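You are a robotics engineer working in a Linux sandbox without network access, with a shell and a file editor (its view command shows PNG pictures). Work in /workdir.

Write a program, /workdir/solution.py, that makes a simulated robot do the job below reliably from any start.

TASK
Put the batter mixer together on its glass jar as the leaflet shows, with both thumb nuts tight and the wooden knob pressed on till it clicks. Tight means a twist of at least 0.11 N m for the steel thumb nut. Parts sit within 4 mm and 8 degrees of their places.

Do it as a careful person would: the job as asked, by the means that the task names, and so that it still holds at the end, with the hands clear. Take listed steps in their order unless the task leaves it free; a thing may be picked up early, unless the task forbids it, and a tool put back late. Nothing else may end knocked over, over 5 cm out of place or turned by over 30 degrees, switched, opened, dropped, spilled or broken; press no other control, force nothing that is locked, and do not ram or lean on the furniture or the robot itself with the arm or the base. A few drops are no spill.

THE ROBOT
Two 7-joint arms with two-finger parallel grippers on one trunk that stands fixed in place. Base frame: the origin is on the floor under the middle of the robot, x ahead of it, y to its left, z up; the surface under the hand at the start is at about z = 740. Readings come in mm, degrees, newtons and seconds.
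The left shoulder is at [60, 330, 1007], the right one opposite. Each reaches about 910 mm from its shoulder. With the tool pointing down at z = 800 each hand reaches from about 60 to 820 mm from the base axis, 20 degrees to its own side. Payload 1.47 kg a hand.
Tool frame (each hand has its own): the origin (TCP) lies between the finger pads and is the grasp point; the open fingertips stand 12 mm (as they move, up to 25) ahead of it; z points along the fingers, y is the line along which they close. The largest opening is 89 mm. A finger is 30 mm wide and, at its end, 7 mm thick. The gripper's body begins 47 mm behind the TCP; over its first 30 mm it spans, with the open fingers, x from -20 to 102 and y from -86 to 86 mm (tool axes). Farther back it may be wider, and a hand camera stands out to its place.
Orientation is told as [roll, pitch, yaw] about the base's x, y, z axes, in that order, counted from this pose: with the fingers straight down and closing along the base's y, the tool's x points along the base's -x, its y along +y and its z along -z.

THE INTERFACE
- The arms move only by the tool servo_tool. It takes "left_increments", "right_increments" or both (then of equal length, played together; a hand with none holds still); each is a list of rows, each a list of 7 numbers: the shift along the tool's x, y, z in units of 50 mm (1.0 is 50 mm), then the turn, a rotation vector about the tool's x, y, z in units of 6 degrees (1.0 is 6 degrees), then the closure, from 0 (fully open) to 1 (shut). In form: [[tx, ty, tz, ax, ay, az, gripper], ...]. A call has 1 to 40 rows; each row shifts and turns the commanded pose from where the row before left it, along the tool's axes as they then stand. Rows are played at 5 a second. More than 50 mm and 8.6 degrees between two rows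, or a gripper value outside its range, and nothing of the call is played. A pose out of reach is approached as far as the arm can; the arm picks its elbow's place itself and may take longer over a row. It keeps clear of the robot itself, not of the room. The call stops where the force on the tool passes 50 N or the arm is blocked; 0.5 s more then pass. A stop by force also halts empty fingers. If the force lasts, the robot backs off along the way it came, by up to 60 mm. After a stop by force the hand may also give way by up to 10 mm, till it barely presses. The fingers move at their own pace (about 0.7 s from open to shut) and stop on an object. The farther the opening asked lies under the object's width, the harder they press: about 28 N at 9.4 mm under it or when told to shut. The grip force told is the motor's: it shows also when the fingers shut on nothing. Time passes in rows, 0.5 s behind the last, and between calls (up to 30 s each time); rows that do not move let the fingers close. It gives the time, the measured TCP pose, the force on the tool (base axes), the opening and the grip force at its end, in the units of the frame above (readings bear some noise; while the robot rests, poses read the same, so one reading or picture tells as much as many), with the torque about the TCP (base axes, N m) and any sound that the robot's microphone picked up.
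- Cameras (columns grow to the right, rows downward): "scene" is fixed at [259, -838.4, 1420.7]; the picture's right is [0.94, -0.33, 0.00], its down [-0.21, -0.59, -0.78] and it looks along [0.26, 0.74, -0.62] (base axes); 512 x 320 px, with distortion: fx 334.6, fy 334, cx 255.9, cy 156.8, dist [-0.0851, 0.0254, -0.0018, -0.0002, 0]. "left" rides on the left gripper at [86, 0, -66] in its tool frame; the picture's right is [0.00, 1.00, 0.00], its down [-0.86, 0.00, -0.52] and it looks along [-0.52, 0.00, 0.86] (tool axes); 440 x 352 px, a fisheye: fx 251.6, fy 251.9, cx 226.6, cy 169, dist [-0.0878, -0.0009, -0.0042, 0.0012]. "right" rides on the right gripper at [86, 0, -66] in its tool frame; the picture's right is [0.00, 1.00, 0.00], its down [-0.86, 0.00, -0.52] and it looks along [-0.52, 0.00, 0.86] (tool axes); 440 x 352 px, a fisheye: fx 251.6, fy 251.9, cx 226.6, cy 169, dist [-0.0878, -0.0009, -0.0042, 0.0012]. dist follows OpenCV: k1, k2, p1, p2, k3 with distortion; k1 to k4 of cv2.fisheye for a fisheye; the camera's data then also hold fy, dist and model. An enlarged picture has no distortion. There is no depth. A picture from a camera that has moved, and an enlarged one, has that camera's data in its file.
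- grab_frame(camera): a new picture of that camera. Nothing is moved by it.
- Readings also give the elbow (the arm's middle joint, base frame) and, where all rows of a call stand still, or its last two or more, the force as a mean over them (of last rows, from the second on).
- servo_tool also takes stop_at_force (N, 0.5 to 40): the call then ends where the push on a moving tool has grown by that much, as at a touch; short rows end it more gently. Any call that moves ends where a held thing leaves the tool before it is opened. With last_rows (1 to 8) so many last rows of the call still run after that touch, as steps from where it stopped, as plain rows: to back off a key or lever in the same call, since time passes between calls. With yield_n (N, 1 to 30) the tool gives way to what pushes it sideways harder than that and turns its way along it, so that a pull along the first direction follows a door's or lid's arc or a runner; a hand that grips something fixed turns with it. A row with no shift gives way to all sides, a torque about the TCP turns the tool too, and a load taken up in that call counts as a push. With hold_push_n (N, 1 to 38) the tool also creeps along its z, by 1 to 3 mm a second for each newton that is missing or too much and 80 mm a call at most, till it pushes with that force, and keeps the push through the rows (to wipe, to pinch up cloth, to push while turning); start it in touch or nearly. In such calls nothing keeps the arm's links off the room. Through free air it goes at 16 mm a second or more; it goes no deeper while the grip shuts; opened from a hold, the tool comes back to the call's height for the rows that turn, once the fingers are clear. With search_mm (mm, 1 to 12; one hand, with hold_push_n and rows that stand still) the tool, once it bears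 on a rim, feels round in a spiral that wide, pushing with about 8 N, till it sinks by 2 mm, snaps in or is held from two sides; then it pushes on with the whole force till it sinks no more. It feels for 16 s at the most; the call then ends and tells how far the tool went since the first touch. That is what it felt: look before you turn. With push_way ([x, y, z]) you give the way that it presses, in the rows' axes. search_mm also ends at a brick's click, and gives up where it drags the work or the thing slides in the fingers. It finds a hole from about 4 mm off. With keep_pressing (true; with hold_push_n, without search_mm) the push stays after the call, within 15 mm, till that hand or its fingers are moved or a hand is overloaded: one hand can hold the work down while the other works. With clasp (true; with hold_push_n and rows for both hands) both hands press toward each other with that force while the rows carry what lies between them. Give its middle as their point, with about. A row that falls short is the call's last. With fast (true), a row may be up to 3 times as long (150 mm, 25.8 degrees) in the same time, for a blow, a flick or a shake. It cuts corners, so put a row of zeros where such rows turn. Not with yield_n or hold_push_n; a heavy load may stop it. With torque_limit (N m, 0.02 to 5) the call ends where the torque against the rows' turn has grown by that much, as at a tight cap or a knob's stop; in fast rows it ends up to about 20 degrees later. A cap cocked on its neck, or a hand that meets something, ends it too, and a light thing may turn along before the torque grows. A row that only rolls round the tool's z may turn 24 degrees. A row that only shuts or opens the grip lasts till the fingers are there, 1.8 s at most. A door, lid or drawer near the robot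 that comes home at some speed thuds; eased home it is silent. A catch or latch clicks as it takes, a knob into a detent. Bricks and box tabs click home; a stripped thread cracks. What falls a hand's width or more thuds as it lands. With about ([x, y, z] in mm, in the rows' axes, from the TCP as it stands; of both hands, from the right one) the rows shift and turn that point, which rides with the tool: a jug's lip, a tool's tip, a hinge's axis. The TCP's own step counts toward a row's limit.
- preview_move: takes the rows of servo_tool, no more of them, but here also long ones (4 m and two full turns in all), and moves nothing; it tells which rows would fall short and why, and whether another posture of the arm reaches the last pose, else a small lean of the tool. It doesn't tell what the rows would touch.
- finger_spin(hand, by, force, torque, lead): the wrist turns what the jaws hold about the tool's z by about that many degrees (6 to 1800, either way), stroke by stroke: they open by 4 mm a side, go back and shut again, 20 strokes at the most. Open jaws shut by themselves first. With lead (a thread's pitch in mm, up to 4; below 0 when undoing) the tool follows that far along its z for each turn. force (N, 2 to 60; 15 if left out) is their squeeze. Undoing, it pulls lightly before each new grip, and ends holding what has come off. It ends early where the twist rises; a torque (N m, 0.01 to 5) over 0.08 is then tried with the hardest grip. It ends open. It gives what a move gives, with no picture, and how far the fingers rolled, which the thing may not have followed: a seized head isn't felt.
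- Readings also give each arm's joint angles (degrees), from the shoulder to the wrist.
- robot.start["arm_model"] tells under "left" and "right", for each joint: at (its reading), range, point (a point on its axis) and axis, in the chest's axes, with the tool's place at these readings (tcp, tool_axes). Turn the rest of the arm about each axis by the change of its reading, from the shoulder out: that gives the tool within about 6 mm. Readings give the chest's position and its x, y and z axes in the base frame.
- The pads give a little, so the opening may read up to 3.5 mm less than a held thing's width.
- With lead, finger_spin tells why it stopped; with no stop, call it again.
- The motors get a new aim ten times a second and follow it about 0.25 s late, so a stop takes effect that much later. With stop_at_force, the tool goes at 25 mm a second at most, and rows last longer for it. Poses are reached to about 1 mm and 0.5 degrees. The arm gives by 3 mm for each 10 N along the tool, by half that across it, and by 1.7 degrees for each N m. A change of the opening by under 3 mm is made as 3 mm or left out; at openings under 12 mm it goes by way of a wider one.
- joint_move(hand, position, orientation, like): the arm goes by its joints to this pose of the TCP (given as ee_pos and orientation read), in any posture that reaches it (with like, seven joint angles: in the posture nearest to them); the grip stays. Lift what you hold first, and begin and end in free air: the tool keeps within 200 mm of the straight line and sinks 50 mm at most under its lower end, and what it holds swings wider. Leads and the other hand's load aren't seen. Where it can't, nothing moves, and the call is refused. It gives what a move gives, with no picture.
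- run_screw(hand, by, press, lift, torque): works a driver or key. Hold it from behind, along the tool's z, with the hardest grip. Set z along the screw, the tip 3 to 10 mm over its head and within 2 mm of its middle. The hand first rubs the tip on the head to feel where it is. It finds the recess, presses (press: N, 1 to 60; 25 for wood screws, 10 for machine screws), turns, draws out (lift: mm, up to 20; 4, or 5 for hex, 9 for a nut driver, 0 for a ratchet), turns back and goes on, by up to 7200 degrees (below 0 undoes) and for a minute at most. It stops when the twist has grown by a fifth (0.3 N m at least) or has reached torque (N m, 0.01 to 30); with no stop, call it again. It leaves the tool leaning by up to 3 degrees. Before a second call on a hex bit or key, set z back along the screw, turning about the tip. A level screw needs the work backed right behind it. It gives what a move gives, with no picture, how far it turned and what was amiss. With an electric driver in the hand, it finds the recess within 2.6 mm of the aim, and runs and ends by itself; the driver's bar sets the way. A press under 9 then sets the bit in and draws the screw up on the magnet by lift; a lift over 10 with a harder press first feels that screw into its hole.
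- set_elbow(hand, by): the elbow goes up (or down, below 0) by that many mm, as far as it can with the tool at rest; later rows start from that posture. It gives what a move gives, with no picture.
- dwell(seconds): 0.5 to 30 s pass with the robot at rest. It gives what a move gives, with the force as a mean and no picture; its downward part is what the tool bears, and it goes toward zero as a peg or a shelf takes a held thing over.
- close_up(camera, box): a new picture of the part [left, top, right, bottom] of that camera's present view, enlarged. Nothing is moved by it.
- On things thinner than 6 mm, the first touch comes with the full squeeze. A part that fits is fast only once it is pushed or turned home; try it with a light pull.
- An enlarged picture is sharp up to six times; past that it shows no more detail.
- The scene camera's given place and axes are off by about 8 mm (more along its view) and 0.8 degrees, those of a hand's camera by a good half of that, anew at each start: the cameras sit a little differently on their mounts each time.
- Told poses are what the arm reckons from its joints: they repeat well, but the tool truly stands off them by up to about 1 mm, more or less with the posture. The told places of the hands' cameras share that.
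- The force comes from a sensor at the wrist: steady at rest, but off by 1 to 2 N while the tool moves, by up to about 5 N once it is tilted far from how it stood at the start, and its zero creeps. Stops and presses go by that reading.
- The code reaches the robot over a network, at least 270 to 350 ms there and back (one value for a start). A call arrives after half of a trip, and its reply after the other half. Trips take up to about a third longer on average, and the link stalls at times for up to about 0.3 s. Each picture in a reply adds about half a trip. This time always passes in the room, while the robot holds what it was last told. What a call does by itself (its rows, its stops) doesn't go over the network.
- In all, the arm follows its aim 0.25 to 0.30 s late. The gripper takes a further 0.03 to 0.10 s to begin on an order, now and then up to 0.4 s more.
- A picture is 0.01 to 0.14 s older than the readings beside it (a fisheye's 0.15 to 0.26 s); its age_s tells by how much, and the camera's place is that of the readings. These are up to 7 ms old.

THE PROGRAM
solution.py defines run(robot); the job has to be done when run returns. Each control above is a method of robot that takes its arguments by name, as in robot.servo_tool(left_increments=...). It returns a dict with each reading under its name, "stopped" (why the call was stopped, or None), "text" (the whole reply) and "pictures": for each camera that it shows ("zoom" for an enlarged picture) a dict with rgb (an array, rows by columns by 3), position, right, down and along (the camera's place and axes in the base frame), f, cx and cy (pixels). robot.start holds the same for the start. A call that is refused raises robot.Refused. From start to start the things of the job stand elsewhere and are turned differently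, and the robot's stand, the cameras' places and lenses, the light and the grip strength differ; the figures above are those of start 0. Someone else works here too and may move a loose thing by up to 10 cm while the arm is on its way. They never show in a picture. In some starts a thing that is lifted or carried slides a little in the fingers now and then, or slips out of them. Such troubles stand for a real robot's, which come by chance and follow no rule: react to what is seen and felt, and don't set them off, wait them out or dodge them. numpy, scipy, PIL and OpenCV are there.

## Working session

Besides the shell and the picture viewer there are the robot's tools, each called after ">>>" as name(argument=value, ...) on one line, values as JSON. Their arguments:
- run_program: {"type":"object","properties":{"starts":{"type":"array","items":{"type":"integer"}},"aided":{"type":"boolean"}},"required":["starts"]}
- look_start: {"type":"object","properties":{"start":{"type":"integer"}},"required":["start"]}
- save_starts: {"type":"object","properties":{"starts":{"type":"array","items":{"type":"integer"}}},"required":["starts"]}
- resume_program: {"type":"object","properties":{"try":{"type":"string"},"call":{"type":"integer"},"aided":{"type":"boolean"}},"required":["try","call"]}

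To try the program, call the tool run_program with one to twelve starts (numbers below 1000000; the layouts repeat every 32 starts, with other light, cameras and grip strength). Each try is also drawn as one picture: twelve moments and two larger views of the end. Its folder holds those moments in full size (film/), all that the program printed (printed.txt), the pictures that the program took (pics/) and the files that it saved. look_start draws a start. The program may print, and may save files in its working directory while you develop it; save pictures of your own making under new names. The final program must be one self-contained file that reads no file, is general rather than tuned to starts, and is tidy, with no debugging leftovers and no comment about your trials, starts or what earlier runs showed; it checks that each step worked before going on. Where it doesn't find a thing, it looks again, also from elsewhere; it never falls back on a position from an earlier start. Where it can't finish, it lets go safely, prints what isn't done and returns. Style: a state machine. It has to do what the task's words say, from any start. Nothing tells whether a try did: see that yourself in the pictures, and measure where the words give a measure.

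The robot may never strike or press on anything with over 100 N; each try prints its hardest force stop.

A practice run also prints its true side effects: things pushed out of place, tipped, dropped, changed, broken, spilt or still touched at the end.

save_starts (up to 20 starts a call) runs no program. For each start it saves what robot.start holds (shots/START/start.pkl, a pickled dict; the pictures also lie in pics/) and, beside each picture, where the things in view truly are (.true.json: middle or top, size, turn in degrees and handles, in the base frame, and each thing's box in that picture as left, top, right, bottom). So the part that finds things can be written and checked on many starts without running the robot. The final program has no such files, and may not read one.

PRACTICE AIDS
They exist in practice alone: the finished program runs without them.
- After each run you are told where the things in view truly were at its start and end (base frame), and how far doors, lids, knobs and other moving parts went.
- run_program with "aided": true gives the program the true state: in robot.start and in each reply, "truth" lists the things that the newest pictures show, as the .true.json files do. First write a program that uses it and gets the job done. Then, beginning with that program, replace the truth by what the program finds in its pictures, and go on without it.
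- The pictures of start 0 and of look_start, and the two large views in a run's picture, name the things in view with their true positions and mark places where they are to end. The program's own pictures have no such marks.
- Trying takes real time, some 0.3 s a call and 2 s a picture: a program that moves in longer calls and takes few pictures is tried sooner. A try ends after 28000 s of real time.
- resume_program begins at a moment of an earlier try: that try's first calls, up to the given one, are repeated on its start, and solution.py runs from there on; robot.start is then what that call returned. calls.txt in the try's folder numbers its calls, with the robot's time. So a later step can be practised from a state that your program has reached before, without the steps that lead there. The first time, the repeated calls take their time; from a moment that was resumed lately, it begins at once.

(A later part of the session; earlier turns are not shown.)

```bash
cd /workdir; cat src/25_parts.py src/42_hand.py; cat dev/debug.py dev/load.py build.sh dev/ed.py
```

```text
# ---------------------------------------------------------------- the kit (mm)
# Each part has its origin in the middle of its underside and z along the way it goes on.
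# The jar and the plate share their x and y: the bridge runs along x, the beaters stand at -y.

SHAFTS = ((-26, -16), (26, -16))
POSTS = ((-50, 9), (50, 9))
AXLE = (0, 9)
JAR_HEIGHT, SOCKET_TOP, SOCKET_FLOOR = 110, 24, 8
PLATE_TOP, SPACER_TOP, AXLE_TOP, STUD_TOP = 6, 19, 28, 40
BRIDGE_THICK, NUT_THICK, GEAR_THICK = 8, 14, 12
HUB_TOP, RED_TOP = 38, 54
CRANK_ARM, CRANK_THICK, CRANK_PIN_TOP = 23, 14, 30
BEATER_LENGTH, KNOB_HEIGHT, NUT_WIDTH, NUT_COLLAR, THREAD_PITCH = 126, 36, 26.1, 4, 1.0
BRASS_TEETH, BRASS_PHASE, RED_TEETH, RED_PHASE = 14, 7.7, 28, 3.8
BOARD_THICK, BOARD_HALF = 12, np.array([170, 430])
LEAFLET_WIDTH, LEAFLET_HEIGHT, LEAFLET_LEAN = 420, 297, 27


def jar_shape():
    shape = Shape(2.5)
    for at in SHAFTS:
        shape.round([(8, 6), (8, SOCKET_TOP)], at, caps=(False, True)).hole(ring(5.2, SOCKET_TOP, at, 20))
    for radius, z in ((60.9, JAR_HEIGHT), (55.8, JAR_HEIGHT), (61.7, 7.5)):
        shape.hole(ring(radius, z, n=64))
    return shape


def beater_shape():
    shape = Shape(2).round([(1, 0), (2.9, 2), (2.9, 18)], n=12, caps=(True, False))
    shape.round([(4.4, 18), (4.4, 107.2)], n=12)
    shape.solid([square(5.9, 107.2), square(5.9, 121.3), square(2.4, BEATER_LENGTH)], caps=(False, True))
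    loop = np.array([[3.8, 0, 21.5], [14, 0, 23.6], [18.6, 0, 27], [20.1, 0, 31.7], [20.1, 0, 59.2], [3.8, 0, 80]])
    for quarter in range(4):
        shape.wire(loop @ turn(Z, 90 * quarter).T, 1.35)
    return shape


def bridge_outline(z):
    return slot(-48.8, 48.8, 14, z)


def plate_shape(bridged=False):
    shape = Shape(2.5).solid([ring(63, 0), ring(63, PLATE_TOP)], True)
    if bridged:
        shape.solid([bridge_outline(SPACER_TOP + z) + [*AXLE, 0] for z in (0, BRIDGE_THICK)], True)
    for at in SHAFTS:
        shape.hole(ring(4.8, PLATE_TOP, at, 20))
    for at in POSTS:
        shape.round([(7, PLATE_TOP), (7, SPACER_TOP)], at, 20, (False, True))
        shape.round([(3, SPACER_TOP), (3, STUD_TOP - 1.5), (2, STUD_TOP)], at, 12, (False, True))
    return shape.round([(5, PLATE_TOP), (5, AXLE_TOP - 1.5), (3.5, AXLE_TOP)], AXLE, 16, (False, True))


def brass_shape():
    shape = Shape(1.2).solid([teeth(BRASS_TEETH, 10.5, 12.7, 2.7, 1.2, z, BRASS_PHASE) for z in (0, GEAR_THICK)], True)
    return shape.hole(square(6.8, GEAR_THICK)).hole(square(6.8, 0), -Z)


def red_shape():
    shape = Shape(1.8).solid([teeth(RED_TEETH, 22.6, 24.7, 3.1, 1.3, z, RED_PHASE) for z in (0, GEAR_THICK)], True)
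    shape.round([(9, GEAR_THICK), (9, HUB_TOP - 1.2), (8, HUB_TOP)], n=32, caps=(False, True))
    return shape.solid([square(10, HUB_TOP), square(10, RED_TOP - 3), square(7, RED_TOP)], caps=(False, True))


def bridge_shape():
    shape = Shape(2).solid([bridge_outline(z) for z in (0, BRIDGE_THICK)], True)
    for x, _ in POSTS:
        shape.hole(ring(3.55, BRIDGE_THICK, (x, 0), 16))
    return shape.hole(ring(9.6, BRIDGE_THICK, n=32))


def nut_shape():
    shape = Shape(1.2).solid([ring(13.5, z, n=12) for z in (NUT_COLLAR, NUT_THICK)])
    shape.round([(7, 0), (7, NUT_COLLAR)], caps=(True, False))
    return shape.hole(ring(3.83, NUT_THICK, n=12)).hole(ring(3.83, 0, n=12), -Z)


def crank_shape():
    shape = Shape(1.5).solid([slot(-23.9, 23.9, 11, z) for z in (0, CRANK_THICK)], True)
    shape.hole(square(10.25, CRANK_THICK, (-CRANK_ARM, 0)))
    return shape.round([(3, CRANK_THICK), (3, CRANK_PIN_TOP - 1.2), (2, CRANK_PIN_TOP)], (CRANK_ARM, 0), 16, (False, True))


def knob_shape():
    return Shape(1.5).round([(9, 0), (9, 17), (12.5, 21), (12.5, 31), (8, KNOB_HEIGHT)], n=32)


def stand_shape():
    return Shape(1.5).round([(12, 0), (12, 16)], n=32).hole(ring(4.6, 16, n=16))


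def rails_shape():
    """The two rails on which the bridge is laid out, in the bridge's frame."""
    shape = Shape(2)
    for x in (-28, 28):
        shape.solid([square(1, z) * [5, 36, 1] + [x, 0, 0] for z in (-8, 0)])
    return shape


def drum(radius):
    """A gear's wheel without its teeth."""
    return Shape(1.5).round([(radius, 0), (radius, GEAR_THICK)], n=32)


def attitudes(tilts, bearings, spins=(0,)):
    """Rotations that tip z by each tilt towards each of so many bearings, after each spin about z."""
    return [turn(Z, 360 * i / bearings) @ turn(Y, tilt) @ turn(Z, spin)
            for tilt in tilts for i in range(bearings if tilt % 180 else 1) for spin in spins]


class Kind:
    """What is known of one kind of part.

    core: height of its middle on its own axis. lies: the ways in which it is looked for.
    plain: its shape as seen from afar. phases, spins: turns about its axis for a first and a last fit.
    bulk: points that its edges leave out. clear: the agreement with a picture from which it counts as seen.
    """

    def __init__(self, name, shape, colour, core, lies, plain=None, phases=(0,), spins=(0,), bulk=(), clear=0.42):
        self.name, self.shape, self.colour, self.lies = name, shape, colour, lies
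        self.plain, self.phases, self.spins, self.clear = plain or shape, phases, spins, clear
        self.core = np.array([0.0, 0.0, core])
        points = np.vstack([shape.edges[:, 0], *bulk])
        self.cloud = points[np.unique(np.round(points / 2.5), axis=0, return_index=True)[1]]
        self.radius = float(np.linalg.norm(self.cloud - self.core, axis=1).max())


@functools.cache
def kit():
    level = attitudes([0], 1, range(0, 360, 6))
    any_side = attitudes([0, 180], 1) + attitudes([20, 160], 8) + attitudes([40, 60, 80, 100, 120, 140], 18)
    one_side = attitudes([0], 1) + attitudes([20], 8) + attitudes([40, 60, 85], 18)
    brass_pitch, red_pitch = 360 / BRASS_TEETH, 360 / RED_TEETH
    kinds = [
        Kind("jar", jar_shape(), "green", 12, level, clear=0.3,
             bulk=[ring(61, z, n=64) for z in range(0, JAR_HEIGHT, 8)]),
        Kind("plate", plate_shape(), "grey", 6, level,
             bulk=[ring(r, PLATE_TOP, n=r) for r in range(8, 60, 8)] + [ring(55, -5.5)]),
        Kind("red gear", red_shape(), "red", 9, one_side, drum(23.7).round([(9, GEAR_THICK), (9, HUB_TOP)]),
             np.arange(3) * red_pitch / 3, np.arange(7) * red_pitch),
        Kind("bridge", bridge_shape(), "green", 4, level[:30]),
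        Kind("crank", crank_shape(), "green", 9,
             [turn(Z, yaw) @ turn(Y, tilt) for yaw in range(0, 360, 10) for tilt in (0, 22, -22)]),
        Kind("brass gear", brass_shape(), "yellow", 6, one_side, drum(12),
             np.arange(4) * brass_pitch / 4, np.arange(7) * brass_pitch),
        Kind("beater", beater_shape(), "grey", 63, attitudes([92, 106], 72, (0, 45)), spins=range(0, 90, 15), clear=0.34),
        Kind("thumb nut", nut_shape(), "grey", 8, any_side, spins=range(0, 30, 6)),
        Kind("knob", knob_shape(), "wood", 20,
             attitudes([0, 180], 1) + attitudes([25], 8) + attitudes([50, 80, 110], 24)),
        Kind("stand", stand_shape(), "wood", 12, level[:1]),
        Kind("rails", rails_shape(), None, -4, ()),
        Kind("bridged plate", plate_shape(True), None, 6, level),
    ]
    return {kind.name: kind for kind in kinds}


# ---------------------------------------------------------------- the hand's own shape

FULL_GAP, PAD_HALF = 88.8, 15


def tip_length(gap):
    """How far the fingertips stand ahead of the TCP."""
    return float(np.interp(gap, [0, 8, 22, 36, 53, 71, 89], [24.2, 25, 25, 24.4, 22.4, 18.3, 12.3]))


class Hand:
    """One half of the hand as boxes in the tool frame, with the jaws at some gap."""

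    def __init__(self, gap):
        h, t = gap / 2, tip_length(gap - 12)
        boxes = np.array([
            (-15, 15, h, h + 7, t - 7, t), (-15, 15, h, h + 14, t - 40, t - 7), (-15, 15, h, h + 22, t - 55, t - 38),
            (-16, 16, -1, min(h + 52, 88), -80, t - 52), (-24, 24, -1, 55, -77, -45), (-41, 41, -1, 55, -160, -74),
            (-59, -28, -1, 21, -120, -64), (66, 116, -1, 21, -104, -51), (30, 85, -1, 15, -125, -76),
            (-50, 50, -1, 50, -270, -160)], float)
        self.low, self.high = boxes[:, ::2], boxes[:, 1::2]
        grid = np.array(list(itertools.product(np.linspace(0, 1, 5), (0, 1), (0, 0.5, 1))))
        half = (self.low[:, None] + grid * (self.high - self.low)[:, None]).reshape(-1, 3)
        self.points = np.vstack([half, half * [1, -1, 1]])

    def distance(self, points):
        """Distance from the hand of each of some points in the tool frame."""
        folded = np.column_stack([points[:, 0], np.abs(points[:, 1]), points[:, 2]])[:, None]
        outside = np.maximum(np.maximum(self.low - folded, folded - self.high), 0)
        return np.sqrt((outside ** 2).sum(2).min(1))


@functools.cache
def whole_hand(gap):
    return Hand(gap)


def hand(gap):
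    return whole_hand(round(gap))


def fingertips(gap):
    """Points on the end faces of the fingers."""
    return [[x, side * (gap / 2 + y), tip_length(gap)] for x in range(-PAD_HALF, PAD_HALF + 1, 5)
            for side in (-1, 1) for y in (0, 7)]


@functools.cache
def finger_shape():
    return Shape(50).solid([square(1, z) * [2 * PAD_HALF + 2, 18, 1] + [0, 9, 0] for z in (-70, 0.7)])


def finger_screens(tool, gap):
    return [(finger_shape(), tool @ pose(R=turn(Z, side)) @ pose([0, gap / 2 + 0.6, tip_length(gap)]))
            for side in (0, 180)]




# ======== dev layer
import pickle, os, time, sys, traceback, json
np.set_printoptions(precision=2, suppress=True, linewidth=200)
N = dict(calls=0, fit=0, t0=time.time())
JOB = [None]
LOG = open('log.txt', 'w')
def log(*a): print(*a, file=LOG, flush=True)
_call = Link.call
def call(self, control, **kw):
    try: s = _call(self, control, **kw)
    except Trouble as t: log('   refused', t); raise
    N['calls'] += 1
    r = self.reply
    snd = r.get('sound') or r.get('sounds')
    extra = {k: v for k, v in kw.items() if 'increments' not in k and k not in ('position', 'orientation', 'like', 'box', 'camera')}
    if s or control not in ('servo_tool', 'close_up') or extra or 'heard' in r['text']:
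        h = kw.get('hand') or ('left' if 'left_increments' in kw else 'right')
        log(f"   #{N['calls']} {control} {h} {extra} pos {np.array(r[h+'_ee_pos'])} F {np.array(r[h+'_force'])} M {np.array(r[h+'_wrist_torque'])} gap {r[h+'_finger_gap']} stop={s}",
            [l for l in r['text'].split('\n') if 'heard' in l or 'olled' in l])
    N['last'] = r['text']
    if CFG.get('text') and control in CFG['text']: log(r['text'])
    for k in [k for k in r if 'times;' in k or 'stopped in' in k]: del r[k]
    return s
Link.call = call
_go = Arm.go
def go(self, T, gap=None):
    t = time.time()
    try: _go(self, T, gap)
    except Blocked as b:
        log(f"   #{N['calls']} blocked {self.name} {b} from {self.tool[:3, 3]} to {T[:3, 3]} {T[:3, 2]} {T[:3, 0]}"); dump(JOB[0], 'blocked', (self.name, T)); raise
Arm.go = go
_ln = Arm.line
def line(self, *a, **k):
    s = _ln(self, *a, **k); T = a[-1]; e = self.tool[:3, 3] - self.aim[:3, 3]
    if norm(e) > 1.8 or turn_between(self.tool, self.aim) > .7: log(f"   #{N['calls']} off {self.name} {e} {turn_between(self.tool, self.aim):.1f} at {T[:3, 3]}", [l[:200] for l in N['last'].split('\n') if 'reach' in l or 'would' in l], self.joints if norm(e) > 8 else '')
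    return s
Arm.line = line
def overlay(tag, views, kind, T, a):
    N['fit'] += 1
    ims = []
    for v in views[:3]:
        im = v.rgb.copy()
        for u in v.visible(kind.shape, T)[1]: im[int(round(u[1])), int(round(u[0]))] = (255, 0, 0) if 'red' not in kind.name else (0, 255, 255)
        ims.append(cv2.resize(im, (440, 440)))
    os.makedirs('fit', exist_ok=True)
    cv2.imwrite(f"fit/{N['fit']:03d}.jpg", np.hstack(ims)[:, :, ::-1], [1, 92])
def wrap_fit(f):
    def g(views, kind, x, *a, **k):
        t = time.time(); score, T = f(views, kind, x, *a, **k)
        who = sys._getframe(1).f_code.co_name
        if sys._getframe(2).f_code.co_name in ('examine', 'track_held') or who == 'track_held': return score, T
        overlay(who, views, kind, T, score)
        d = ''
        if isinstance(x, Prior):
            A = x.about[:3, :3]; d = f" d {(apply(T, kind.core) - apply(x.T, kind.core)) @ A} r {rotvec(T[:3, :3] @ x.T[:3, :3].T) @ A}"
        log(f"  fit{N['fit']} {who} {views[0].name[0]} {kind.name} a={score:.2f} core {apply(T, kind.core)} tilt {angle(T[:3, 2], Z):.1f} yaw {bearing(T[:3, 0]):.1f}{d}")
        if CFG.get('keep', 1): pickle.dump((f.__name__, who, [(v.name, dict(rgb=cv2.imencode('.png', v.rgb)[1], **v.lens), v.told, v.camera, [(NAMES.get(id(s), 'finger'), at) for s, at in v.screens]) for v in views], kind.name, x if not isinstance(x, Prior) else (x.T, x.spread, x.about), a, k, score, T), open(f"fit/{N['fit']:03d}.pkl", 'wb'))
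        return score, T
    return g
_track = track
NAMES = {id(k.shape): n for n, k in kit().items()}
recognise, track, seek = wrap_fit(recognise), wrap_fit(track), wrap_fit(seek)
_rl = recognise_level
def recognise_level(view, kind, c):
    global track
    keep, track = track, _track
    try: return wrap_fit(lambda V, k, c: _rl(V[0], k, c))([view], kind, c)
    finally: track = keep
_th = track_held
def track_held(view, kind, E, pads):
    score, T = _th(view, kind, E, pads); overlay('', [view], kind, T, score); A = pads[:3, :3]
    log(f"  fit{N['fit']} held {view.name[0]} {kind.name} a={score:.2f} core {apply(T, kind.core)} d {(apply(T @ inv(E), pads[:3, 3]) - pads[:3, 3]) @ A} r {rotvec(T[:3, :3] @ E[:3, :3].T) @ A}")
    v = view; pickle.dump(('held', '', [(v.name, dict(rgb=cv2.imencode('.png', v.rgb)[1], **v.lens), v.told, v.camera, [(NAMES.get(id(s), 'finger'), at) for s, at in v.screens])], kind.name, E, (pads,), {}, score, T), open(f"fit/{N['fit']:03d}.pkl", 'wb'))
    return score, T
_cal = calibrate
def calibrate(kind, S):
    D, z, T, s = _cal(kind, S); log('  calibrated', len(S), D[:3, 3], rotvec(D[:3, :3]), np.degrees(z), T[:3, 3], 'stray %.2f' % s, 'a=%.2f' % agreement([x[0] for x in S], kind.shape, T)); return D, z, T, s
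_pp = plan_pick
def plan_pick(world, arms, thing, *a):
    t = time.time(); p = _pp(world, arms, thing, *a)
    if p: T = thing.T @ p[2].T; log(f"  plan {p[1].name} cost {p[0]:.1f} gcost {p[2].cost:.1f} tilt {angle(T[:3, 2], -Z):.0f} side {bearing(T[:3, 0]):.0f} pitch {angle(p[2].T[:3, 2], -Z):.0f} g {p[2].T[:3, 3]} room {Obstacles(world, None, thing).from_hand(T, p[3]):.1f} open {p[3] - p[2].width:.0f} {time.time() - t:.1f}s")
    else: log(f'  plan none {time.time() - t:.1f}s')
    return p
_ts = Job.take_stock
def take_stock(self):
    pickle.dump({t: (v.name, dict(rgb=cv2.imencode('.png', v.rgb)[1], **v.lens), v.told, v.camera, []) for t, v in self.views.items()}, open(f'survey{self.surveys}.pkl', 'wb'))
    _ts(self)
    log('  stock', '; '.join(f'{t.kind.name} {t.core[0]:.0f},{t.core[1]:.0f}' for t in self.world.things()), 'board', self.world.board[:3, 3], 'leaf', len(self.world.sheet) and self.world.sheet[24])
Job.take_stock = take_stock
class P(pickle.Pickler):
    def persistent_id(self, o):
        if isinstance(o, Kind): return ('kind', o.name)
        if isinstance(o, Step): return ('step', o.label)
        if isinstance(o, Link): return ('link', 0)
        if isinstance(o, Job): return ('job', 0)
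        if isinstance(o, type) and globals().get(o.__name__) is o: return ('cls', o.__name__)
class U(pickle.Unpickler):
    def persistent_load(self, i):
        return {'kind': lambda: kit()[i[1]], 'step': lambda: [s for s in STEPS if s.label == i[1]][0], 'link': lambda: JOB[0].link, 'job': lambda: JOB[0], 'cls': lambda: globals()[i[1]]}[i[0]]()
def dump(self, name, extra=None):
    os.makedirs('state', exist_ok=True)
    keep = [a.postures for a in self.arms]
    for a in self.arms: a.postures = {}
    self.extra = extra
    with open(f"state/{N['calls']}_{name}.pkl", 'wb') as f: P(f).dump((name, {**self.__dict__, 'views': {}}, {k: v for k, v in self.link.reply.items() if k != 'pictures'}, N['fit']))
    for a, k in zip(self.arms, keep): a.postures = k
_adv = Job.advance
def advance(self, state):
    name = state.__name__; label = self.todo[0].label if self.todo else 'end'
    log(f"== #{N['calls']} t={self.link.reply['time_s']:.0f} real={time.time() - N['t0']:.0f} {label}: {name}")
    dump(self, name)
    if CFG.get('stop') in (f'{label}:{name}', label): return None
    if CFG.get('fake') and name == 'fit' and not N.get('faked'):
        if 'fake' not in N: N['fake'] = np.random.default_rng(int(abs(self.world.built['jar'].core[:2]).sum()))
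        if len(self.world.built) > 1 and N['fake'].random() < 0.18:
            N['faked'] = True; d = heading(N['fake'].random() * 360) * (30 + 50 * N['fake'].random()); c = self.world.built['jar'].core
            self.world.move_mixer(pose(c + d, turn(Z, N['fake'].normal(0, 15))) @ pose(-c), 0.0); self.site = self.world.base().core[:2]; log('   FAKE SHIFT', d)
    if CFG.get('hook') and CFG['hook'][0] == f'{label}:{name}':
        exec(open(CFG['hook'][1]).read(), globals()); return hook(self)
    return _adv(self, state)
Job.advance = advance
_rec = Job.recover
def recover(self, t):
    N['troubles'] = N.get('troubles', 0) + 1
    log('!! ', [f.name for f in traceback.extract_tb(t.__traceback__)][1:], t)
    if N['troubles'] > CFG.get('troubles', 99): return None
    return _rec(self, t)
Job.recover = recover
def run(robot):
    if CFG.get('resume'):
        job = JOB[0] = Job.__new__(Job); job.link = Link(robot)
        name, d, reply, N['fit'] = U(open(CFG['resume'], 'rb')).load()
        job.fastened = job.site = None; job.doubts = 0; job.views = {}; job.__dict__.update(d); job.world.__dict__.setdefault('bumps', []); job.link.reply = {**reply, **robot.start}
        N['calls'] = int(os.path.basename(CFG['resume']).split('_')[0])
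        if CFG.get('patch'): exec(CFG['patch'])
        state = getattr(job, CFG.get('state') or name)
        while state is not None: state = job.advance(state)
    else:
        JOB[0] = Job(robot); JOB[0].run()
import glob,pickle,time,json,os,sys
for _f in sorted(glob.glob('/workdir/src/*.py')): exec(compile(open(_f).read(),_f,'exec'),globals())
np.set_printoptions(precision=2,suppress=True,linewidth=170)
def truth(s):
    seen={}
    for c in ['scene','left','right']:
        for t in json.load(open(f'/workdir/shots/{s%32}/pics/000_{c}.true.json'))['things']:
            seen[(t['name'],tuple(t['centre']))]=t
    return list(seen.values())
def sheet(name,ims,n=4):
    ims=list(ims)
    while len(ims)%n: ims.append(ims[0]*0)
    cv2.imwrite(name,np.vstack([np.hstack(ims[i:i+n]) for i in range(0,len(ims),n)])[:,:,::-1])
def mkview(name,pic,told,cam,scr):
    p=dict(pic);p['rgb']=cv2.imdecode(p['rgb'],1);p.update(position=told[:3,3],right=told[:3,0],down=told[:3,1],along=told[:3,2])
    return View(p,name,told,inv(told)@cam,[(kit()[n].shape if n in kit() else finger_shape(),at) for n,at in scr])
def rundir(run):
    return f'/workdir/runs/{run}' if os.path.isdir(f'/workdir/runs/{run}') else sorted(glob.glob(f'/workdir/runs/{run}*'))[-1]
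def loadfit(run,n):
    run=rundir(run)
    f,who,V,kind,x,a,k,score,T=pickle.load(open(f'{run}/fit/{n:03d}.pkl','rb'))
    return [mkview(*v) for v in V],kit()[kind],(Prior(*x) if isinstance(x,tuple) else x),a,score,T
def dots(v,shape,T,z=2,col=(255,0,0),im=None):
    im=cv2.resize(v.rgb,None,fx=z,fy=z,interpolation=cv2.INTER_CUBIC) if im is None else im
    for u in v.visible(shape,T)[1]: cv2.circle(im,tuple(np.round((u+.5)*z-.5).astype(int)),1,col,-1)
    return im
def loadstate(run,name):
    run=rundir(run)
    job=Job.__new__(Job);link=Link.__new__(Link)
    class U(pickle.Unpickler):
        def persistent_load(self,i):
            return {'kind':lambda:kit()[i[1]],'step':lambda:[s for s in STEPS if s.label==i[1]][0],'link':lambda:link,'job':lambda:job,'cls':lambda:globals()[i[1]]}[i[0]]()
    n,d,reply,_=U(open(f'{run}/state/{name}.pkl','rb')).load()
    job.__dict__.update(d);link.reply=reply
    job.world.__dict__.setdefault('bumps',[]);job.__dict__.setdefault('site',None)
    for a in job.arms:
        a.__dict__.setdefault('zeros',np.zeros(7));a.__dict__.setdefault('shunned',[]);a.__dict__.setdefault('stuck',False);a.chain.__dict__.setdefault('column',balls(a.chain.shoulder - 270 * Z, a.chain.shoulder, 110, 5))
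    return job
#!/bin/bash
# ./build.sh '{"stop":"plate"}'  -> dev build;  ./build.sh final -> clean build
cd /workdir
if [ "$1" = final ]; then cat src/*.py > solution.py; else (cat src/*.py; echo "CFG = ${1:-{\}}"; cat dev/debug.py) > solution.py; fi
python3 -m py_compile solution.py && rm -rf __pycache__ && wc -l solution.py
def sub(f,a,b,n=1):
    f=F(f);s=open(f).read(); assert a in s,(f,a); open(f,'w').write(s.replace(a,b,n))
def cut(f,a,b,new=''):
    f=F(f);s=open(f).read(); i=s.index(a); j=s.index(b,i) if b else len(s); open(f,'w').write(s[:i]+new+s[j:])
def F(f):
    import glob
    return f if '/' in f else glob.glob(f'/workdir/src/*{f}.py')[0]
```

```bash
cd /workdir; cp -r src /tmp/src_041; cat src/30_vision.py; ls runs | tail -20
```

```text
# ---------------------------------------------------------------- vision

STRAY = 0.25


def camera_pose(picture):
    R = np.column_stack([picture["right"], picture["down"], picture["along"]])
    return pose(picture["position"], frame(R[:, 2], R[:, 0]))


def lens_project(lens, q):
    """Pixels of points, given in the camera's frame, through a picture's lens."""
    x, y = q[..., 0] / q[..., 2], q[..., 1] / q[..., 2]
    if lens.get("model") == "fisheye":
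        r = np.hypot(x, y) + 1e-9
        t = np.arctan(r)
        scale = t * (1 + sum(k * t ** (2 * i + 2) for i, k in enumerate(lens["dist"]))) / r
        x, y = x * scale, y * scale
    return np.stack([lens["cx"] + lens["f"] * x, lens["cy"] + lens.get("fy", lens["f"]) * y], axis=-1)


def sample(image, pixels):
    pixels = np.asarray(pixels, np.float32)
    return cv2.remap(image, pixels[..., 0], pixels[..., 1], cv2.INTER_LINEAR, borderMode=cv2.BORDER_REPLICATE)


def tones(rgb):
    """Brightness, red against green and yellow against blue, on a scale that shadows only shift."""
    log = np.log(cv2.GaussianBlur(rgb.astype(np.float32), (0, 0), 0.9) + 20)
    return log @ np.float32([[0.33, 0.9, 0.5], [0.33, -0.9, 0.5], [0.33, 0, -1]])


def slopes(tone):
    dx, dy = cv2.Sobel(tone, cv2.CV_32F, 1, 0, scale=0.125), cv2.Sobel(tone, cv2.CV_32F, 0, 1, scale=0.125)
    return dx, dy, float(np.median(np.sqrt((dx ** 2 + dy ** 2).sum(2))))


def edge_maps(tone, spread):
    """For each of eight directions, from 0 to 1, whether an edge lies across it within `spread` pixels."""
    dx, dy, grain = slopes(tone)
    total = (dx ** 2 + dy ** 2).sum(2) + 1e-12
    disc = cv2.getStructuringElement(cv2.MORPH_ELLIPSE, (2 * spread + 1,) * 2)
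    maps = []
    for a in np.arange(8, dtype=np.float32) * np.float32(np.pi / 8):
        across = ((dx * np.cos(a) + dy * np.sin(a)) ** 2).sum(2)
        strength = across / (across + min(0.008 + 2.5 * grain, 0.035) ** 2) * (across / total) ** 3
        maps.append(cv2.GaussianBlur(cv2.dilate(strength, disc), (0, 0), 0.4 + 0.5 * spread))
    return np.array(maps)


def stencil(pixels, normals, count):
    """(direction, row, column) of some edge points, picked so that no one direction outweighs the rest."""
    ways = np.round(np.arctan2(normals[:, 1], normals[:, 0]) / (np.pi / 8)).astype(int) % 8
    share = np.cumsum(np.bincount(ways, minlength=8)[ways] ** -0.5)
    picked = np.searchsorted(share, (np.arange(count) + 0.5) / count * share[-1])
    return np.column_stack([ways[picked], np.round(pixels[picked, ::-1]).astype(int)])


def slide(maps, points, height, width):
    """Mean of the maps under a stencil, for each shift of it over a window."""
    total = np.zeros((height, width), np.uint16)
    for layer, row, column in points:
        total += maps[layer, row:row + height, column:column + width]
    return total / np.float32(255 * len(points))


class View:
    """An enlarged picture with the place of its camera, and the things that are in the way."""

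    def __init__(self, picture, name, told, correction, screens=()):
        self.name, self.rgb = name, picture["rgb"]
        self.lens = {key: picture[key] for key in ("f", "cx", "cy")}
        self.told, self.screens = told, list(screens)
        self.camera = self.told @ correction
        self.tone = tones(self.rgb)
        self.dx, self.dy, self.grain = slopes(self.tone)

    @property
    def eye(self):
        return self.camera[:3, 3]

    def project(self, points):
        return lens_project(self.lens, apply(inv(self.camera), points))

    def ray(self, pixel):
        pixel = np.asarray(pixel, float)
        flat = (pixel - [self.lens["cx"], self.lens["cy"]]) / self.lens["f"]
        return unit(np.concatenate([flat, np.ones(flat.shape[:-1] + (1,))], axis=-1) @ self.camera[:3, :3].T)

    def on_level(self, pixel, z):
        ray = self.ray(pixel)
        return self.eye + ray * (z - self.eye[2]) / ray[..., 2:]

    def scale(self, point):
        """Pixels per millimetre at a point."""
        return self.lens["f"] / apply(inv(self.camera), point)[2]

    def inside(self, pixels, margin=3):
        return ((pixels > margin) & (pixels < np.array(self.rgb.shape[1::-1]) - 1 - margin)).all(-1)

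    def visible(self, shape, T):
        """Edge points of a shape at T that this view shows: places, pixels and normals in the picture."""
        eye = apply(inv(T), self.eye)
        edges = shape.edges[shape.outline(eye)]
        edges = edges[~shape.hides(eye, edges[:, 0])]
        points = apply(T, edges[:, 0])
        keep = self.inside(self.project(points))
        for screen, at in self.screens:
            keep &= ~screen.hides(apply(inv(at), self.eye), apply(inv(at), points))
        points, along = points[keep], edges[keep, 1] @ T[:3, :3].T
        pixels = self.project(points)
        tangents = unit(self.project(points + 0.1 * along) - pixels)
        return points, pixels, tangents[:, ::-1] * [1, -1]

    def edge_profile(self, pixels, normals, reach):
        """Strength of the picture's edges across each normal, at whole pixels from -reach to reach."""
        steps = np.arange(-reach, reach + 1)[None, :, None]
        at = pixels[:, None] + steps * normals[:, None]
        side = normals[:, None, ::-1] * [1.2, -1.2]
        dx = (sample(self.dx, at - side) + sample(self.dx, at + side)) / 2
        dy = (sample(self.dy, at - side) + sample(self.dy, at + side)) / 2
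        nx, ny = normals[:, 0, None, None], normals[:, 1, None, None]
        across, along = ((dx * nx + dy * ny) ** 2).sum(2), ((dy * nx - dx * ny) ** 2).sum(2)
        return np.sqrt(across) * (across / (across + along + 1e-12)) ** 2

    def match(self, pixels, normals, reach):
        """Offset along each normal to the likeliest edge within reach, and the trust in it."""
        steps = int(np.ceil(reach)) + 2
        profile = self.edge_profile(pixels, normals, steps)
        left, middle, right = profile[:, :-2], profile[:, 1:-1], profile[:, 2:]
        offsets = np.arange(1 - steps, steps) + 0.5 * (right - left) / np.maximum(2 * middle - left - right, 1e-9)
        trust = middle ** 2 / (middle ** 2 + (0.008 + 2.5 * self.grain) ** 2) * (middle > left) * (middle >= right)
        best = (trust * np.sqrt(middle) * np.exp(-(np.minimum(np.abs(offsets), 99) / reach) ** 2)).argmax(1)
        rows = np.arange(len(best))
        return np.clip(offsets[rows, best], -steps, steps), trust[rows, best]


def twist(step, about):
    """Small motion from (shift, turn in radians) about a point."""
    R = cv2.Rodrigues(np.array(step[3:], float))[0]
    return pose(about + step[:3] - R @ about, R)


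def edge_terms(view, shape, T, reach):
    """Misfit in mm of the visible edge points, their weights, the points and the misfit's direction."""
    points, pixels, normals = view.visible(shape, T)
    if len(points) < 4:
        return np.zeros(0), np.zeros(0), np.zeros((0, 3)), np.zeros((0, 3))
    scale, firm = view.scale(T[:3, 3]), 0.3 / max(0.15, reach / 2) ** 2
    reach = max(reach * scale, 1.6)
    offsets, trust = view.match(pixels, normals, reach)
    local = apply(inv(view.camera), points)
    slope = np.column_stack([normals, -(normals * local[:, :2]).sum(1) / local[:, 2]])
    slope = slope * (view.lens["f"] / local[:, 2:] / scale) @ view.camera[:3, :3].T
    return offsets / scale, firm * trust / (1 + (offsets / (0.5 * reach)) ** 2) ** 2, points, slope


def agreement(views, shape, T, strays=None):
    """Share of the visible edge points that lie on an edge of the pictures."""
    hits = []
    for i, view in enumerate(views):
        _, pixels, normals = view.visible(shape, T if strays is None else shifted(T, strays[i]))
        if len(pixels):
            offsets, trust = view.match(pixels, normals, 2.5)
            hits.append(trust * np.exp(-(offsets / max(1.2, 0.25 * view.scale(T[:3, 3]))) ** 2))
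    hits = np.concatenate(hits or [[]])
    return float(hits.sum() / (len(hits) + 10))


class Prior:
    """What is known of a pose T beforehand: six spreads, in mm and degrees, along and about the axes of `about`."""

    def __init__(self, T, spread, about=None):
        self.T, self.spread, self.about = T, np.array(spread, float), T if about is None else about

    def terms(self, T):
        """Firmness of the prior, and the motion about its point that would bring T onto it."""
        axes, point, move = np.kron(np.eye(2), self.about[:3, :3]), self.about[:3, 3], self.T @ inv(T)
        firm = axes @ np.diag(np.r_[self.spread[:3], np.radians(self.spread[3:])] ** -2.0) @ axes.T
        return firm, np.r_[apply(move, point) - point, np.radians(rotvec(move[:3, :3]))]


def refine(views, shape, T, reaches, prior=None):
    """(agreement, pose) at which a shape lies on the edges of the views; each camera's place may stray a little."""
    strays = np.zeros((len(views), 3))
    steady = (STRAY if len(views) > 1 else 0.01) ** -2
    for reach in reaches:
        pivot = apply(T, shape.middle) if prior is None else prior.about[:3, 3]
        H = np.diag([0.3 / reach ** 2] * 3 + [60 / reach ** 2] * 3 + [steady] * strays.size)
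        g = np.r_[np.zeros(6), -steady * strays.ravel()]
        for i, view in enumerate(views):
            misfit, weight, points, slope = edge_terms(view, shape, shifted(T, strays[i]), reach)
            J = np.zeros((len(misfit), len(g)))
            J[:, :6], J[:, 6 + 3 * i:9 + 3 * i] = np.hstack([slope, np.cross(points - pivot, slope)]), slope
            H, g = H + J.T @ (J * weight[:, None]), g + J.T @ (weight * misfit)
        if prior is not None:
            firm, off = prior.terms(T)
            H[:6, :6] += firm
            g[:6] += firm @ off
        step = np.linalg.solve(H, g)
        T, strays = twist(step[:6], pivot) @ T, strays + step[6:].reshape(-1, 3)
    return agreement(views, shape, T, strays), T


def sweep(views, shape, core, rotations, centre, span, keep, axes=np.eye(3)):
    """The best few of the poses with these rotations whose core lies within span of centre, along three axes."""
    pitch = max(0.7, float(np.prod(span) / 700) ** (1 / 3))
    grid = list(itertools.product(*[np.arange(-(s // pitch), s // pitch + 1) * pitch for s in span])) @ axes.T
    sheets = []
    for view in views:
        zoom = min(1.0, 1.5 / pitch / view.scale(centre))
        tone = cv2.resize(view.tone, None, fx=zoom, fy=zoom, interpolation=cv2.INTER_AREA)
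        moves = np.round((view.project(centre + grid) - view.project(centre)) * zoom).astype(int)
        pad = int(np.abs(moves).max()) + 1
        maps = np.pad(edge_maps(tone, 1), ((0, 0), (pad, pad + 1), (pad, pad + 1)), constant_values=0.1)
        sheets.append((view, zoom, pad, (maps * 255).astype(np.uint8), moves + pad))
    found = []
    for R in rotations:
        T, score = pose(centre - R @ core, R), np.zeros(len(grid))
        for view, zoom, pad, maps, moves in sheets:
            _, pixels, normals = view.visible(shape, T)
            if len(pixels) > 10:
                fit = slide(maps, stencil((pixels + 0.5) * zoom - 0.5, normals, 80), 2 * pad + 1, 2 * pad + 1)
                score += fit[moves[:, 1], moves[:, 0]]
        found.append((score.max(), shifted(T, grid[score.argmax()])))
    return [T for _, T in sorted(found, key=lambda f: -f[0])[:keep]]


def best_fit(views, shape, starts, reaches, prior=None):
    """(agreement, pose) of the best of the fits from several starts."""
    return max((refine(views, shape, T, reaches, prior) for T in starts), key=first)


def best_spin(views, kind, T):
    """Fit from a pose that is right but for the turn about the part's axis."""
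    turned = [T @ pose(R=turn(Z, spin)) for spin in kind.spins]
    turned.sort(key=lambda S: -agreement(views, kind.shape, S))
    return best_fit(views, kind.shape, turned[:4], (0.8, 0.6, 0.5, 0.4, 0.3))


def track(views, kind, prior, reach=2.0, turns=(np.eye(3),)):
    """(agreement, pose) of a part that is within `reach` of where it is expected, after one of some turns."""
    starts = [prior.T @ pose(R=R) for R in turns]
    return best_fit(views, kind.shape, starts, np.geomspace(reach, 0.35, 7), prior)


def seek(views, kind, prior, turns, span=(3, 3, 4)):
    """As track, for a part that may be farther off."""
    starts = sweep(views, kind.shape, kind.core, [prior.T[:3, :3] @ R for R in turns], apply(prior.T, kind.core), span, 4)
    return best_fit(views, kind.shape, [prior.T, *starts], np.geomspace(1.5, 0.35, 8), prior)


def recognise(views, kind, centre, span, rotations=None):
    """(agreement, pose) of a part that lies near a place, in any of its usual ways or about at one of some rotations."""
    rotations = rotations or [R @ turn(Z, phase) for R in kind.lies for phase in kind.phases]
    starts = sweep(views, kind.shape, kind.core, rotations, centre, span, 8)
    fits = [refine(views, kind.shape, T, (3, 2, 2, 1.5, 1, 1, 0.7)) for T in starts]
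    fits.sort(key=lambda fit: -fit[0])
    return max((best_spin(views, kind, T) for _, T in fits[:2]), key=first)


def recognise_level(view, kind, centre):
    """As recognise, for a part that lies level, seen by a camera whose distance from it is not known well."""
    places = [centre + depth * unit(centre - view.eye) for depth in range(-28, 15, 7)]
    starts = [T for place in places for T in sweep([view], kind.shape, kind.core, kind.lies, place, (18, 18, 0), 2)]
    return max((track([view], kind, Prior(T, (20, 20, 20, 0.4, 0.4, 20)), 3) for T in starts), key=first)


def identify(views, kind, centre, span=(14, 14, 16)):
    """As recognise, but one of the board's wooden stands does not pass for the knob."""
    score, T = recognise(views, kind, centre, span)
    if kind.name == "knob":
        score -= 2 * max(0, recognise(views, kit()["stand"], centre, span)[0] - score)
    return score, T


def scrutinise(views, kind, centre):
    """As identify, but a part that shows only in part is also tried tipped to all sides, as on an edge."""
    score, T = identify(views, kind, centre)
    if 0.35 * kind.clear < score < 1.2 * kind.clear and kind.name != "knob":
        tips = [turn(heading(side), tip) for tip in (14, 28) for side in range(0, 360, 30)]
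        rotations = [tip @ T[:3, :3] @ turn(Z, spin) for tip in tips for spin in (0, -7, 7, 180)]
        return max((score, T), recognise(views, kind, apply(T, kind.core), (8, 8, 10), rotations), key=first)
    return score, T


def track_held(view, kind, expected, pads):
    """(agreement, pose) of a part in the jaws, where it may have slid along the pads or swung about them."""
    score, T = track([view], kind, Prior(expected, (0.5, 0.15, 0.4, 0.15, 1, 1), pads))
    swings = [turn(pads[:3, 1], swing) @ expected[:3, :3] @ turn(Z, spin) for swing in range(-40, 41, 4) for spin in (0, -3, 3)]
    pivot = apply(inv(expected), pads[:3, 3])
    starts = [S for depth in (0, 6, 12)
              for S in sweep([view], kind.shape, pivot, swings, apply(pads, [0, 0, depth]), (12, 0, 5), 2, pads[:3, :3])]
    slid = max((track([view], kind, Prior(S, (3, 0.15, 3, 0.15, 4, 2), pads), 3) for S in [T, *starts]), key=first)
    return slid if slid[0] > 1.2 * score else (score, T)


def bend(joints, turns):
    """How the hand moves when an arm's joints, given as points and axes, turn by small angles in radians."""
    points, axes = joints
    return twist(np.r_[turns @ np.cross(points, axes), turns @ axes], np.zeros(3))


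def calibrate(kind, sightings):
    """Corrections for a camera's place on its mount and for the zeros of its arm's joints, and a thing's pose.

    sightings: for many views of that thing, the view, the arm's joints and the pose that the thing seems to have.
    Also gives how far the worst view then still strays.
    """
    T, correction, zeros, size = sightings[0][2], np.eye(4), np.zeros(7), 19 + 3 * len(sightings)
    firm = np.r_[[1e-3] * 3, [1] * 3, [4.0 ** -2] * 3, [0.008 ** -2] * 3, [0.0035 ** -2] * 7, [STRAY ** -2] * (size - 19)]
    strays = np.array([apply(T, kind.core) - apply(seen, kind.core) for _, _, seen in sightings])
    for reach in (2, 2, 1.5, 1, 0.7, 0.5, 0.5, 0.4):
        H = np.diag(firm)
        g = -firm * np.r_[np.zeros(6), correction[:3, 3], np.radians(rotvec(correction[:3, :3])), zeros, strays.ravel()]
        for i, (view, joints, _) in enumerate(sightings):
            view.camera = shifted(bend(joints, zeros) @ view.told @ correction, strays[i])
            misfit, weight, points, slope = edge_terms(view, kind.shape, T, reach)
            R, J = view.camera[:3, :3], np.zeros((len(misfit), size))
            J[:, :6] = np.hstack([slope, np.cross(points - T[:3, 3], slope)])
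            J[:, 6:12] = -np.hstack([slope @ R, np.cross(points - view.eye, slope) @ R])
            J[:, 12:19] = -np.column_stack([np.cross(points - point, slope) @ axis for point, axis in zip(*joints)])
            J[:, 19 + 3 * i:22 + 3 * i] = -slope
            H, g = H + J.T @ (J * weight[:, None]), g + J.T @ (weight * misfit)
        step = np.linalg.solve(H, g)
        T, correction = twist(step[:6], T[:3, 3]) @ T, correction @ twist(step[6:12], np.zeros(3))
        zeros, strays = zeros + step[12:19], strays + step[19:].reshape(-1, 3)
    return correction, zeros, T, float(np.abs(strays).max())

038_start26
038_start27
038_start31
039_start0
039_start1
039_start2
039_start24
039_start28
039_start3
039_start30
039_start4
040_start24
041_start37
041_start38
041_start39
041_start42
041_start43
041_start44
041_start60
041_start61
```

```bash
cd /workdir; cat src/10_geometry.py | sed -n 1,85p; awk '/plate: fit/,/brass gear 1: choose/' runs/041_start44/log.txt | cut -c1-210 | head -70; echo; grep -h '!!' runs/03[3-9]*/log.txt runs/04*/log.txt | sed 's/.*\] //' | sort | uniq -c | sort -rn | head -40
```

```text
# ---------------------------------------------------------------- geometry

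X, Y, Z = np.eye(3)
QUARTERS = (0, 90, 180, 270)
first = operator.itemgetter(0)


def unit(v):
    v = np.asarray(v, float)
    return v / (np.linalg.norm(v, axis=-1, keepdims=True) + 1e-12)


def norm(v):
    return float(np.linalg.norm(v))


def turn(axis, degrees):
    """Rotation matrix about an axis."""
    return cv2.Rodrigues(unit(axis) * np.radians(degrees))[0]


def rotvec(R):
    """Rotation vector of a matrix, in degrees."""
    return Rotation.from_matrix(R).as_rotvec(degrees=True)


def pose(p=(0, 0, 0), R=np.eye(3)):
    T = np.eye(4)
    T[:3, :3], T[:3, 3] = R, p
    return T


def inv(T):
    return pose(-T[:3, :3].T @ T[:3, 3], T[:3, :3].T)


def apply(T, points):
    return np.asarray(points, float) @ T[:3, :3].T + T[:3, 3]


def shifted(T, by):
    return pose(T[:3, 3] + by, T[:3, :3])


def frame(z, x=X):
    """Rotation with this z axis and its x axis as near to x as can be."""
    z = unit(z)
    y = np.cross(z, x)
    y = unit(y if norm(y) > 1e-6 else np.cross(z, np.roll(x, 1)))
    return np.column_stack([np.cross(y, z), y, z])


def heading(degrees):
    return np.array([np.cos(np.radians(degrees)), np.sin(np.radians(degrees)), 0.0])


def bearing(v):
    return float(np.degrees(np.arctan2(v[1], v[0])))


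def angle(a, b):
    return float(np.degrees(np.arccos(np.clip(unit(a) @ unit(b), -1, 1))))


def wrap(degrees, period=360.0):
    return (degrees + period / 2) % period - period / 2


def downward(side, lean=0.0):
    """Tool pointing down, its camera towards the bearing `side` and its fingers leaning that way."""
    return frame(-Z, heading(side)) @ turn(Y, lean)


def turn_between(A, B):
    """Degrees by which two poses are turned against each other."""
    return float(np.degrees(np.arccos(np.clip(((A[:3, :3] * B[:3, :3]).sum() - 1) / 2, -1, 1))))


def between(A, B, count):
    """Poses in equal steps along the straight way from A, ending with B."""
    shift, spin = B[:3, 3] - A[:3, 3], rotvec(A[:3, :3].T @ B[:3, :3])
    return [pose(A[:3, 3] + share * shift, A[:3, :3] @ turn(spin, share * norm(spin)))
            for share in np.arange(1, count + 1) / count]


== #237 t=626 real=1071 plate: fit
  fit50 inspect r jar a=0.68 core [615.78  18.99 764.22] tilt 0.1 yaw -84.2 d [0.25 0.13 0.1 ] r [ 0.03 -0.13  5.59]
  fit51 locate r beater a=0.32 core [598.97  45.34 822.85] tilt 2.6 yaw -85.6 d [-1.9   1.96 -0.37] r [-1.75 -1.95 -1.68]
  fit52 locate r beater a=0.42 core [601.19  -8.17 824.21] tilt 1.1 yaw 5.7 d [-1.23  0.46  0.99] r [-0.82 -0.77 -0.85]
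  fit53 held r plate a=0.68 core [617.31  20.44 907.64] d [-0.18  0.06  0.13] r [-0.04  0.   -0.15]
   #257 servo_tool right {'stop_at_force': 5} pos [624.8  21.5 914.4] F [ 0.3 -0.7 -1.5] M [0.08 0.04 0.01] gap 10.0 stop=None []
   #258 servo_tool right {'stop_at_force': 5} pos [623.7  21.3 911.4] F [ 0.4 -0.6 -1.4] M [0.08 0.06 0.01] gap 10.0 stop=None []
   #259 servo_tool right {'stop_at_force': 5} pos [624.4  21.7 901.1] F [ 0.5 -0.5  0.3] M [0.05 0.11 0.02] gap 10.0 stop=stopped in row 11 (right hand): the force on the tool changed by as much as was asked; t
   #261 servo_tool right {'stop_at_force': 5} pos [623.5  21.6 901.2] F [ 0.2 -0.5  0.1] M [0.04 0.06 0.01] gap 10.0 stop=stopped in row 6 (right hand): the force on the tool changed by as much as was asked; th
   #263 servo_tool right {'stop_at_force': 5} pos [623.3  21.8 901.1] F [ 0.4 -0.6 -0.1] M [0.02 0.1  0.02] gap 10.0 stop=stopped in row 6 (right hand): the force on the tool changed by as much as was asked; th
   #265 servo_tool right {'stop_at_force': 5} pos [623.6  22.8 901.2] F [ 0.1 -0.7  0.4] M [0.09 0.05 0.02] gap 10.0 stop=stopped in row 6 (right hand): the force on the tool changed by as much as was asked; th
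   #267 servo_tool right {'stop_at_force': 5} pos [622.6  21.3 901.1] F [ 0.7 -0.4  0.3] M [0.03 0.14 0.02] gap 10.0 stop=stopped in row 6 (right hand): the force on the tool changed by as much as was asked; th
   #269 servo_tool right {'stop_at_force': 5} pos [623.3  20.5 901. ] F [ 0.3 -0.5  0.2] M [0.04 0.08 0.02] gap 10.0 stop=stopped in row 6 (right hand): the force on the tool changed by as much as was asked; th
   #271 servo_tool right {'stop_at_force': 5} pos [623.5  20.7 901.2] F [ 0.3 -0.6  0.2] M [0.05 0.08 0.02] gap 10.0 stop=stopped in row 6 (right hand): the force on the tool changed by as much as was asked; th
   #273 servo_tool right {'stop_at_force': 5} pos [624.5  21.8 901.3] F [ 0.4 -0.8  0.4] M [0.05 0.12 0.02] gap 10.0 stop=stopped in row 5 (right hand): the force on the tool changed by as much as was asked; th
   #275 servo_tool right {'stop_at_force': 5} pos [624.7  23.  901.7] F [-0.3 -1.2 -0.5] M [0.07 0.06 0.02] gap 10.0 stop=stopped in row 5 (right hand): the force on the tool changed by as much as was asked; th
   #277 servo_tool right {'stop_at_force': 5} pos [622.7  23.2 901.4] F [ 0.1 -0.4  0.3] M [0.   0.07 0.02] gap 10.0 stop=stopped in row 6 (right hand): the force on the tool changed by as much as was asked; th
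   #279 servo_tool right {'stop_at_force': 5} pos [622.   22.3 899.2] F [ 0.3 -0.7  0.6] M [0.07 0.06 0.  ] gap 10.0 stop=stopped in row 7 (right hand): the force on the tool changed by as much as was asked; th
== #281 t=714 real=1283 plate: check
   #285 joint_move right {'hand': 'right'} pos [616.4 -95.8 983.9] F [ 1.7 -0.8  0.1] M [-0.01  0.2   0.25] gap 88.8 stop=None []
  fit54 inspect r plate a=0.62 core [614.    20.42 871.36] tilt 2.9 yaw -84.1 d [-0.23  0.01  0.82] r [-1.85  2.11  0.35]
== #288 t=725 real=1297 brass gear 1: choose

     45 no grasp reaches the brass gear
     28 the beater is not where it seemed to be
     16 the beater has been moved
     12 the knob is not where it seemed to be
     12 no free way for the left arm
     10 the crank is not where it seemed to be
     10 no grasp reaches the beater
      8 the plate is not where it seemed to be
      7 the brass gear slipped out of the fingers
      7 the beater slipped out of the fingers
      6 the plate is not where it was
      6 the left hand did not get where it was sent
      6 the brass gear is not where it seemed to be
      5 the place of the brass gear does not show well
      5 the fingers met something beside the beater
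      5 no grasp reaches the bridge
      4 the thumb nut is not where it seemed to be
      4 the right camera's views of the bridge do not agree
      4 the jar is not where it was
      3 the plate slipped out of the fingers
      3 the bridge slipped out of the fingers
      3 the brass gear does not sit right
      3 the beater does not go on
      2 the plate does not sit in the jaws as it should
      2 the plate does not go on
      2 the brass gear has been moved
      2 the beater does not sit in the jaws as it should
      1 the thumb nut slipped out of the fingers
      1 the red gear slipped out of the fingers
      1 the red gear is not where it seemed to be
      1 the red gear has shifted
      1 the red gear does not sit right
      1 the left camera gets no view
      1 the knob slipped out of the fingers
      1 the jaws did not get hold of the beater
      1 the jar is not where it seemed to be
      1 the crank has been moved
      1 the bridge is not where it seemed to be
      1 the brass gear does not go on
      1 the beater has shifted
```

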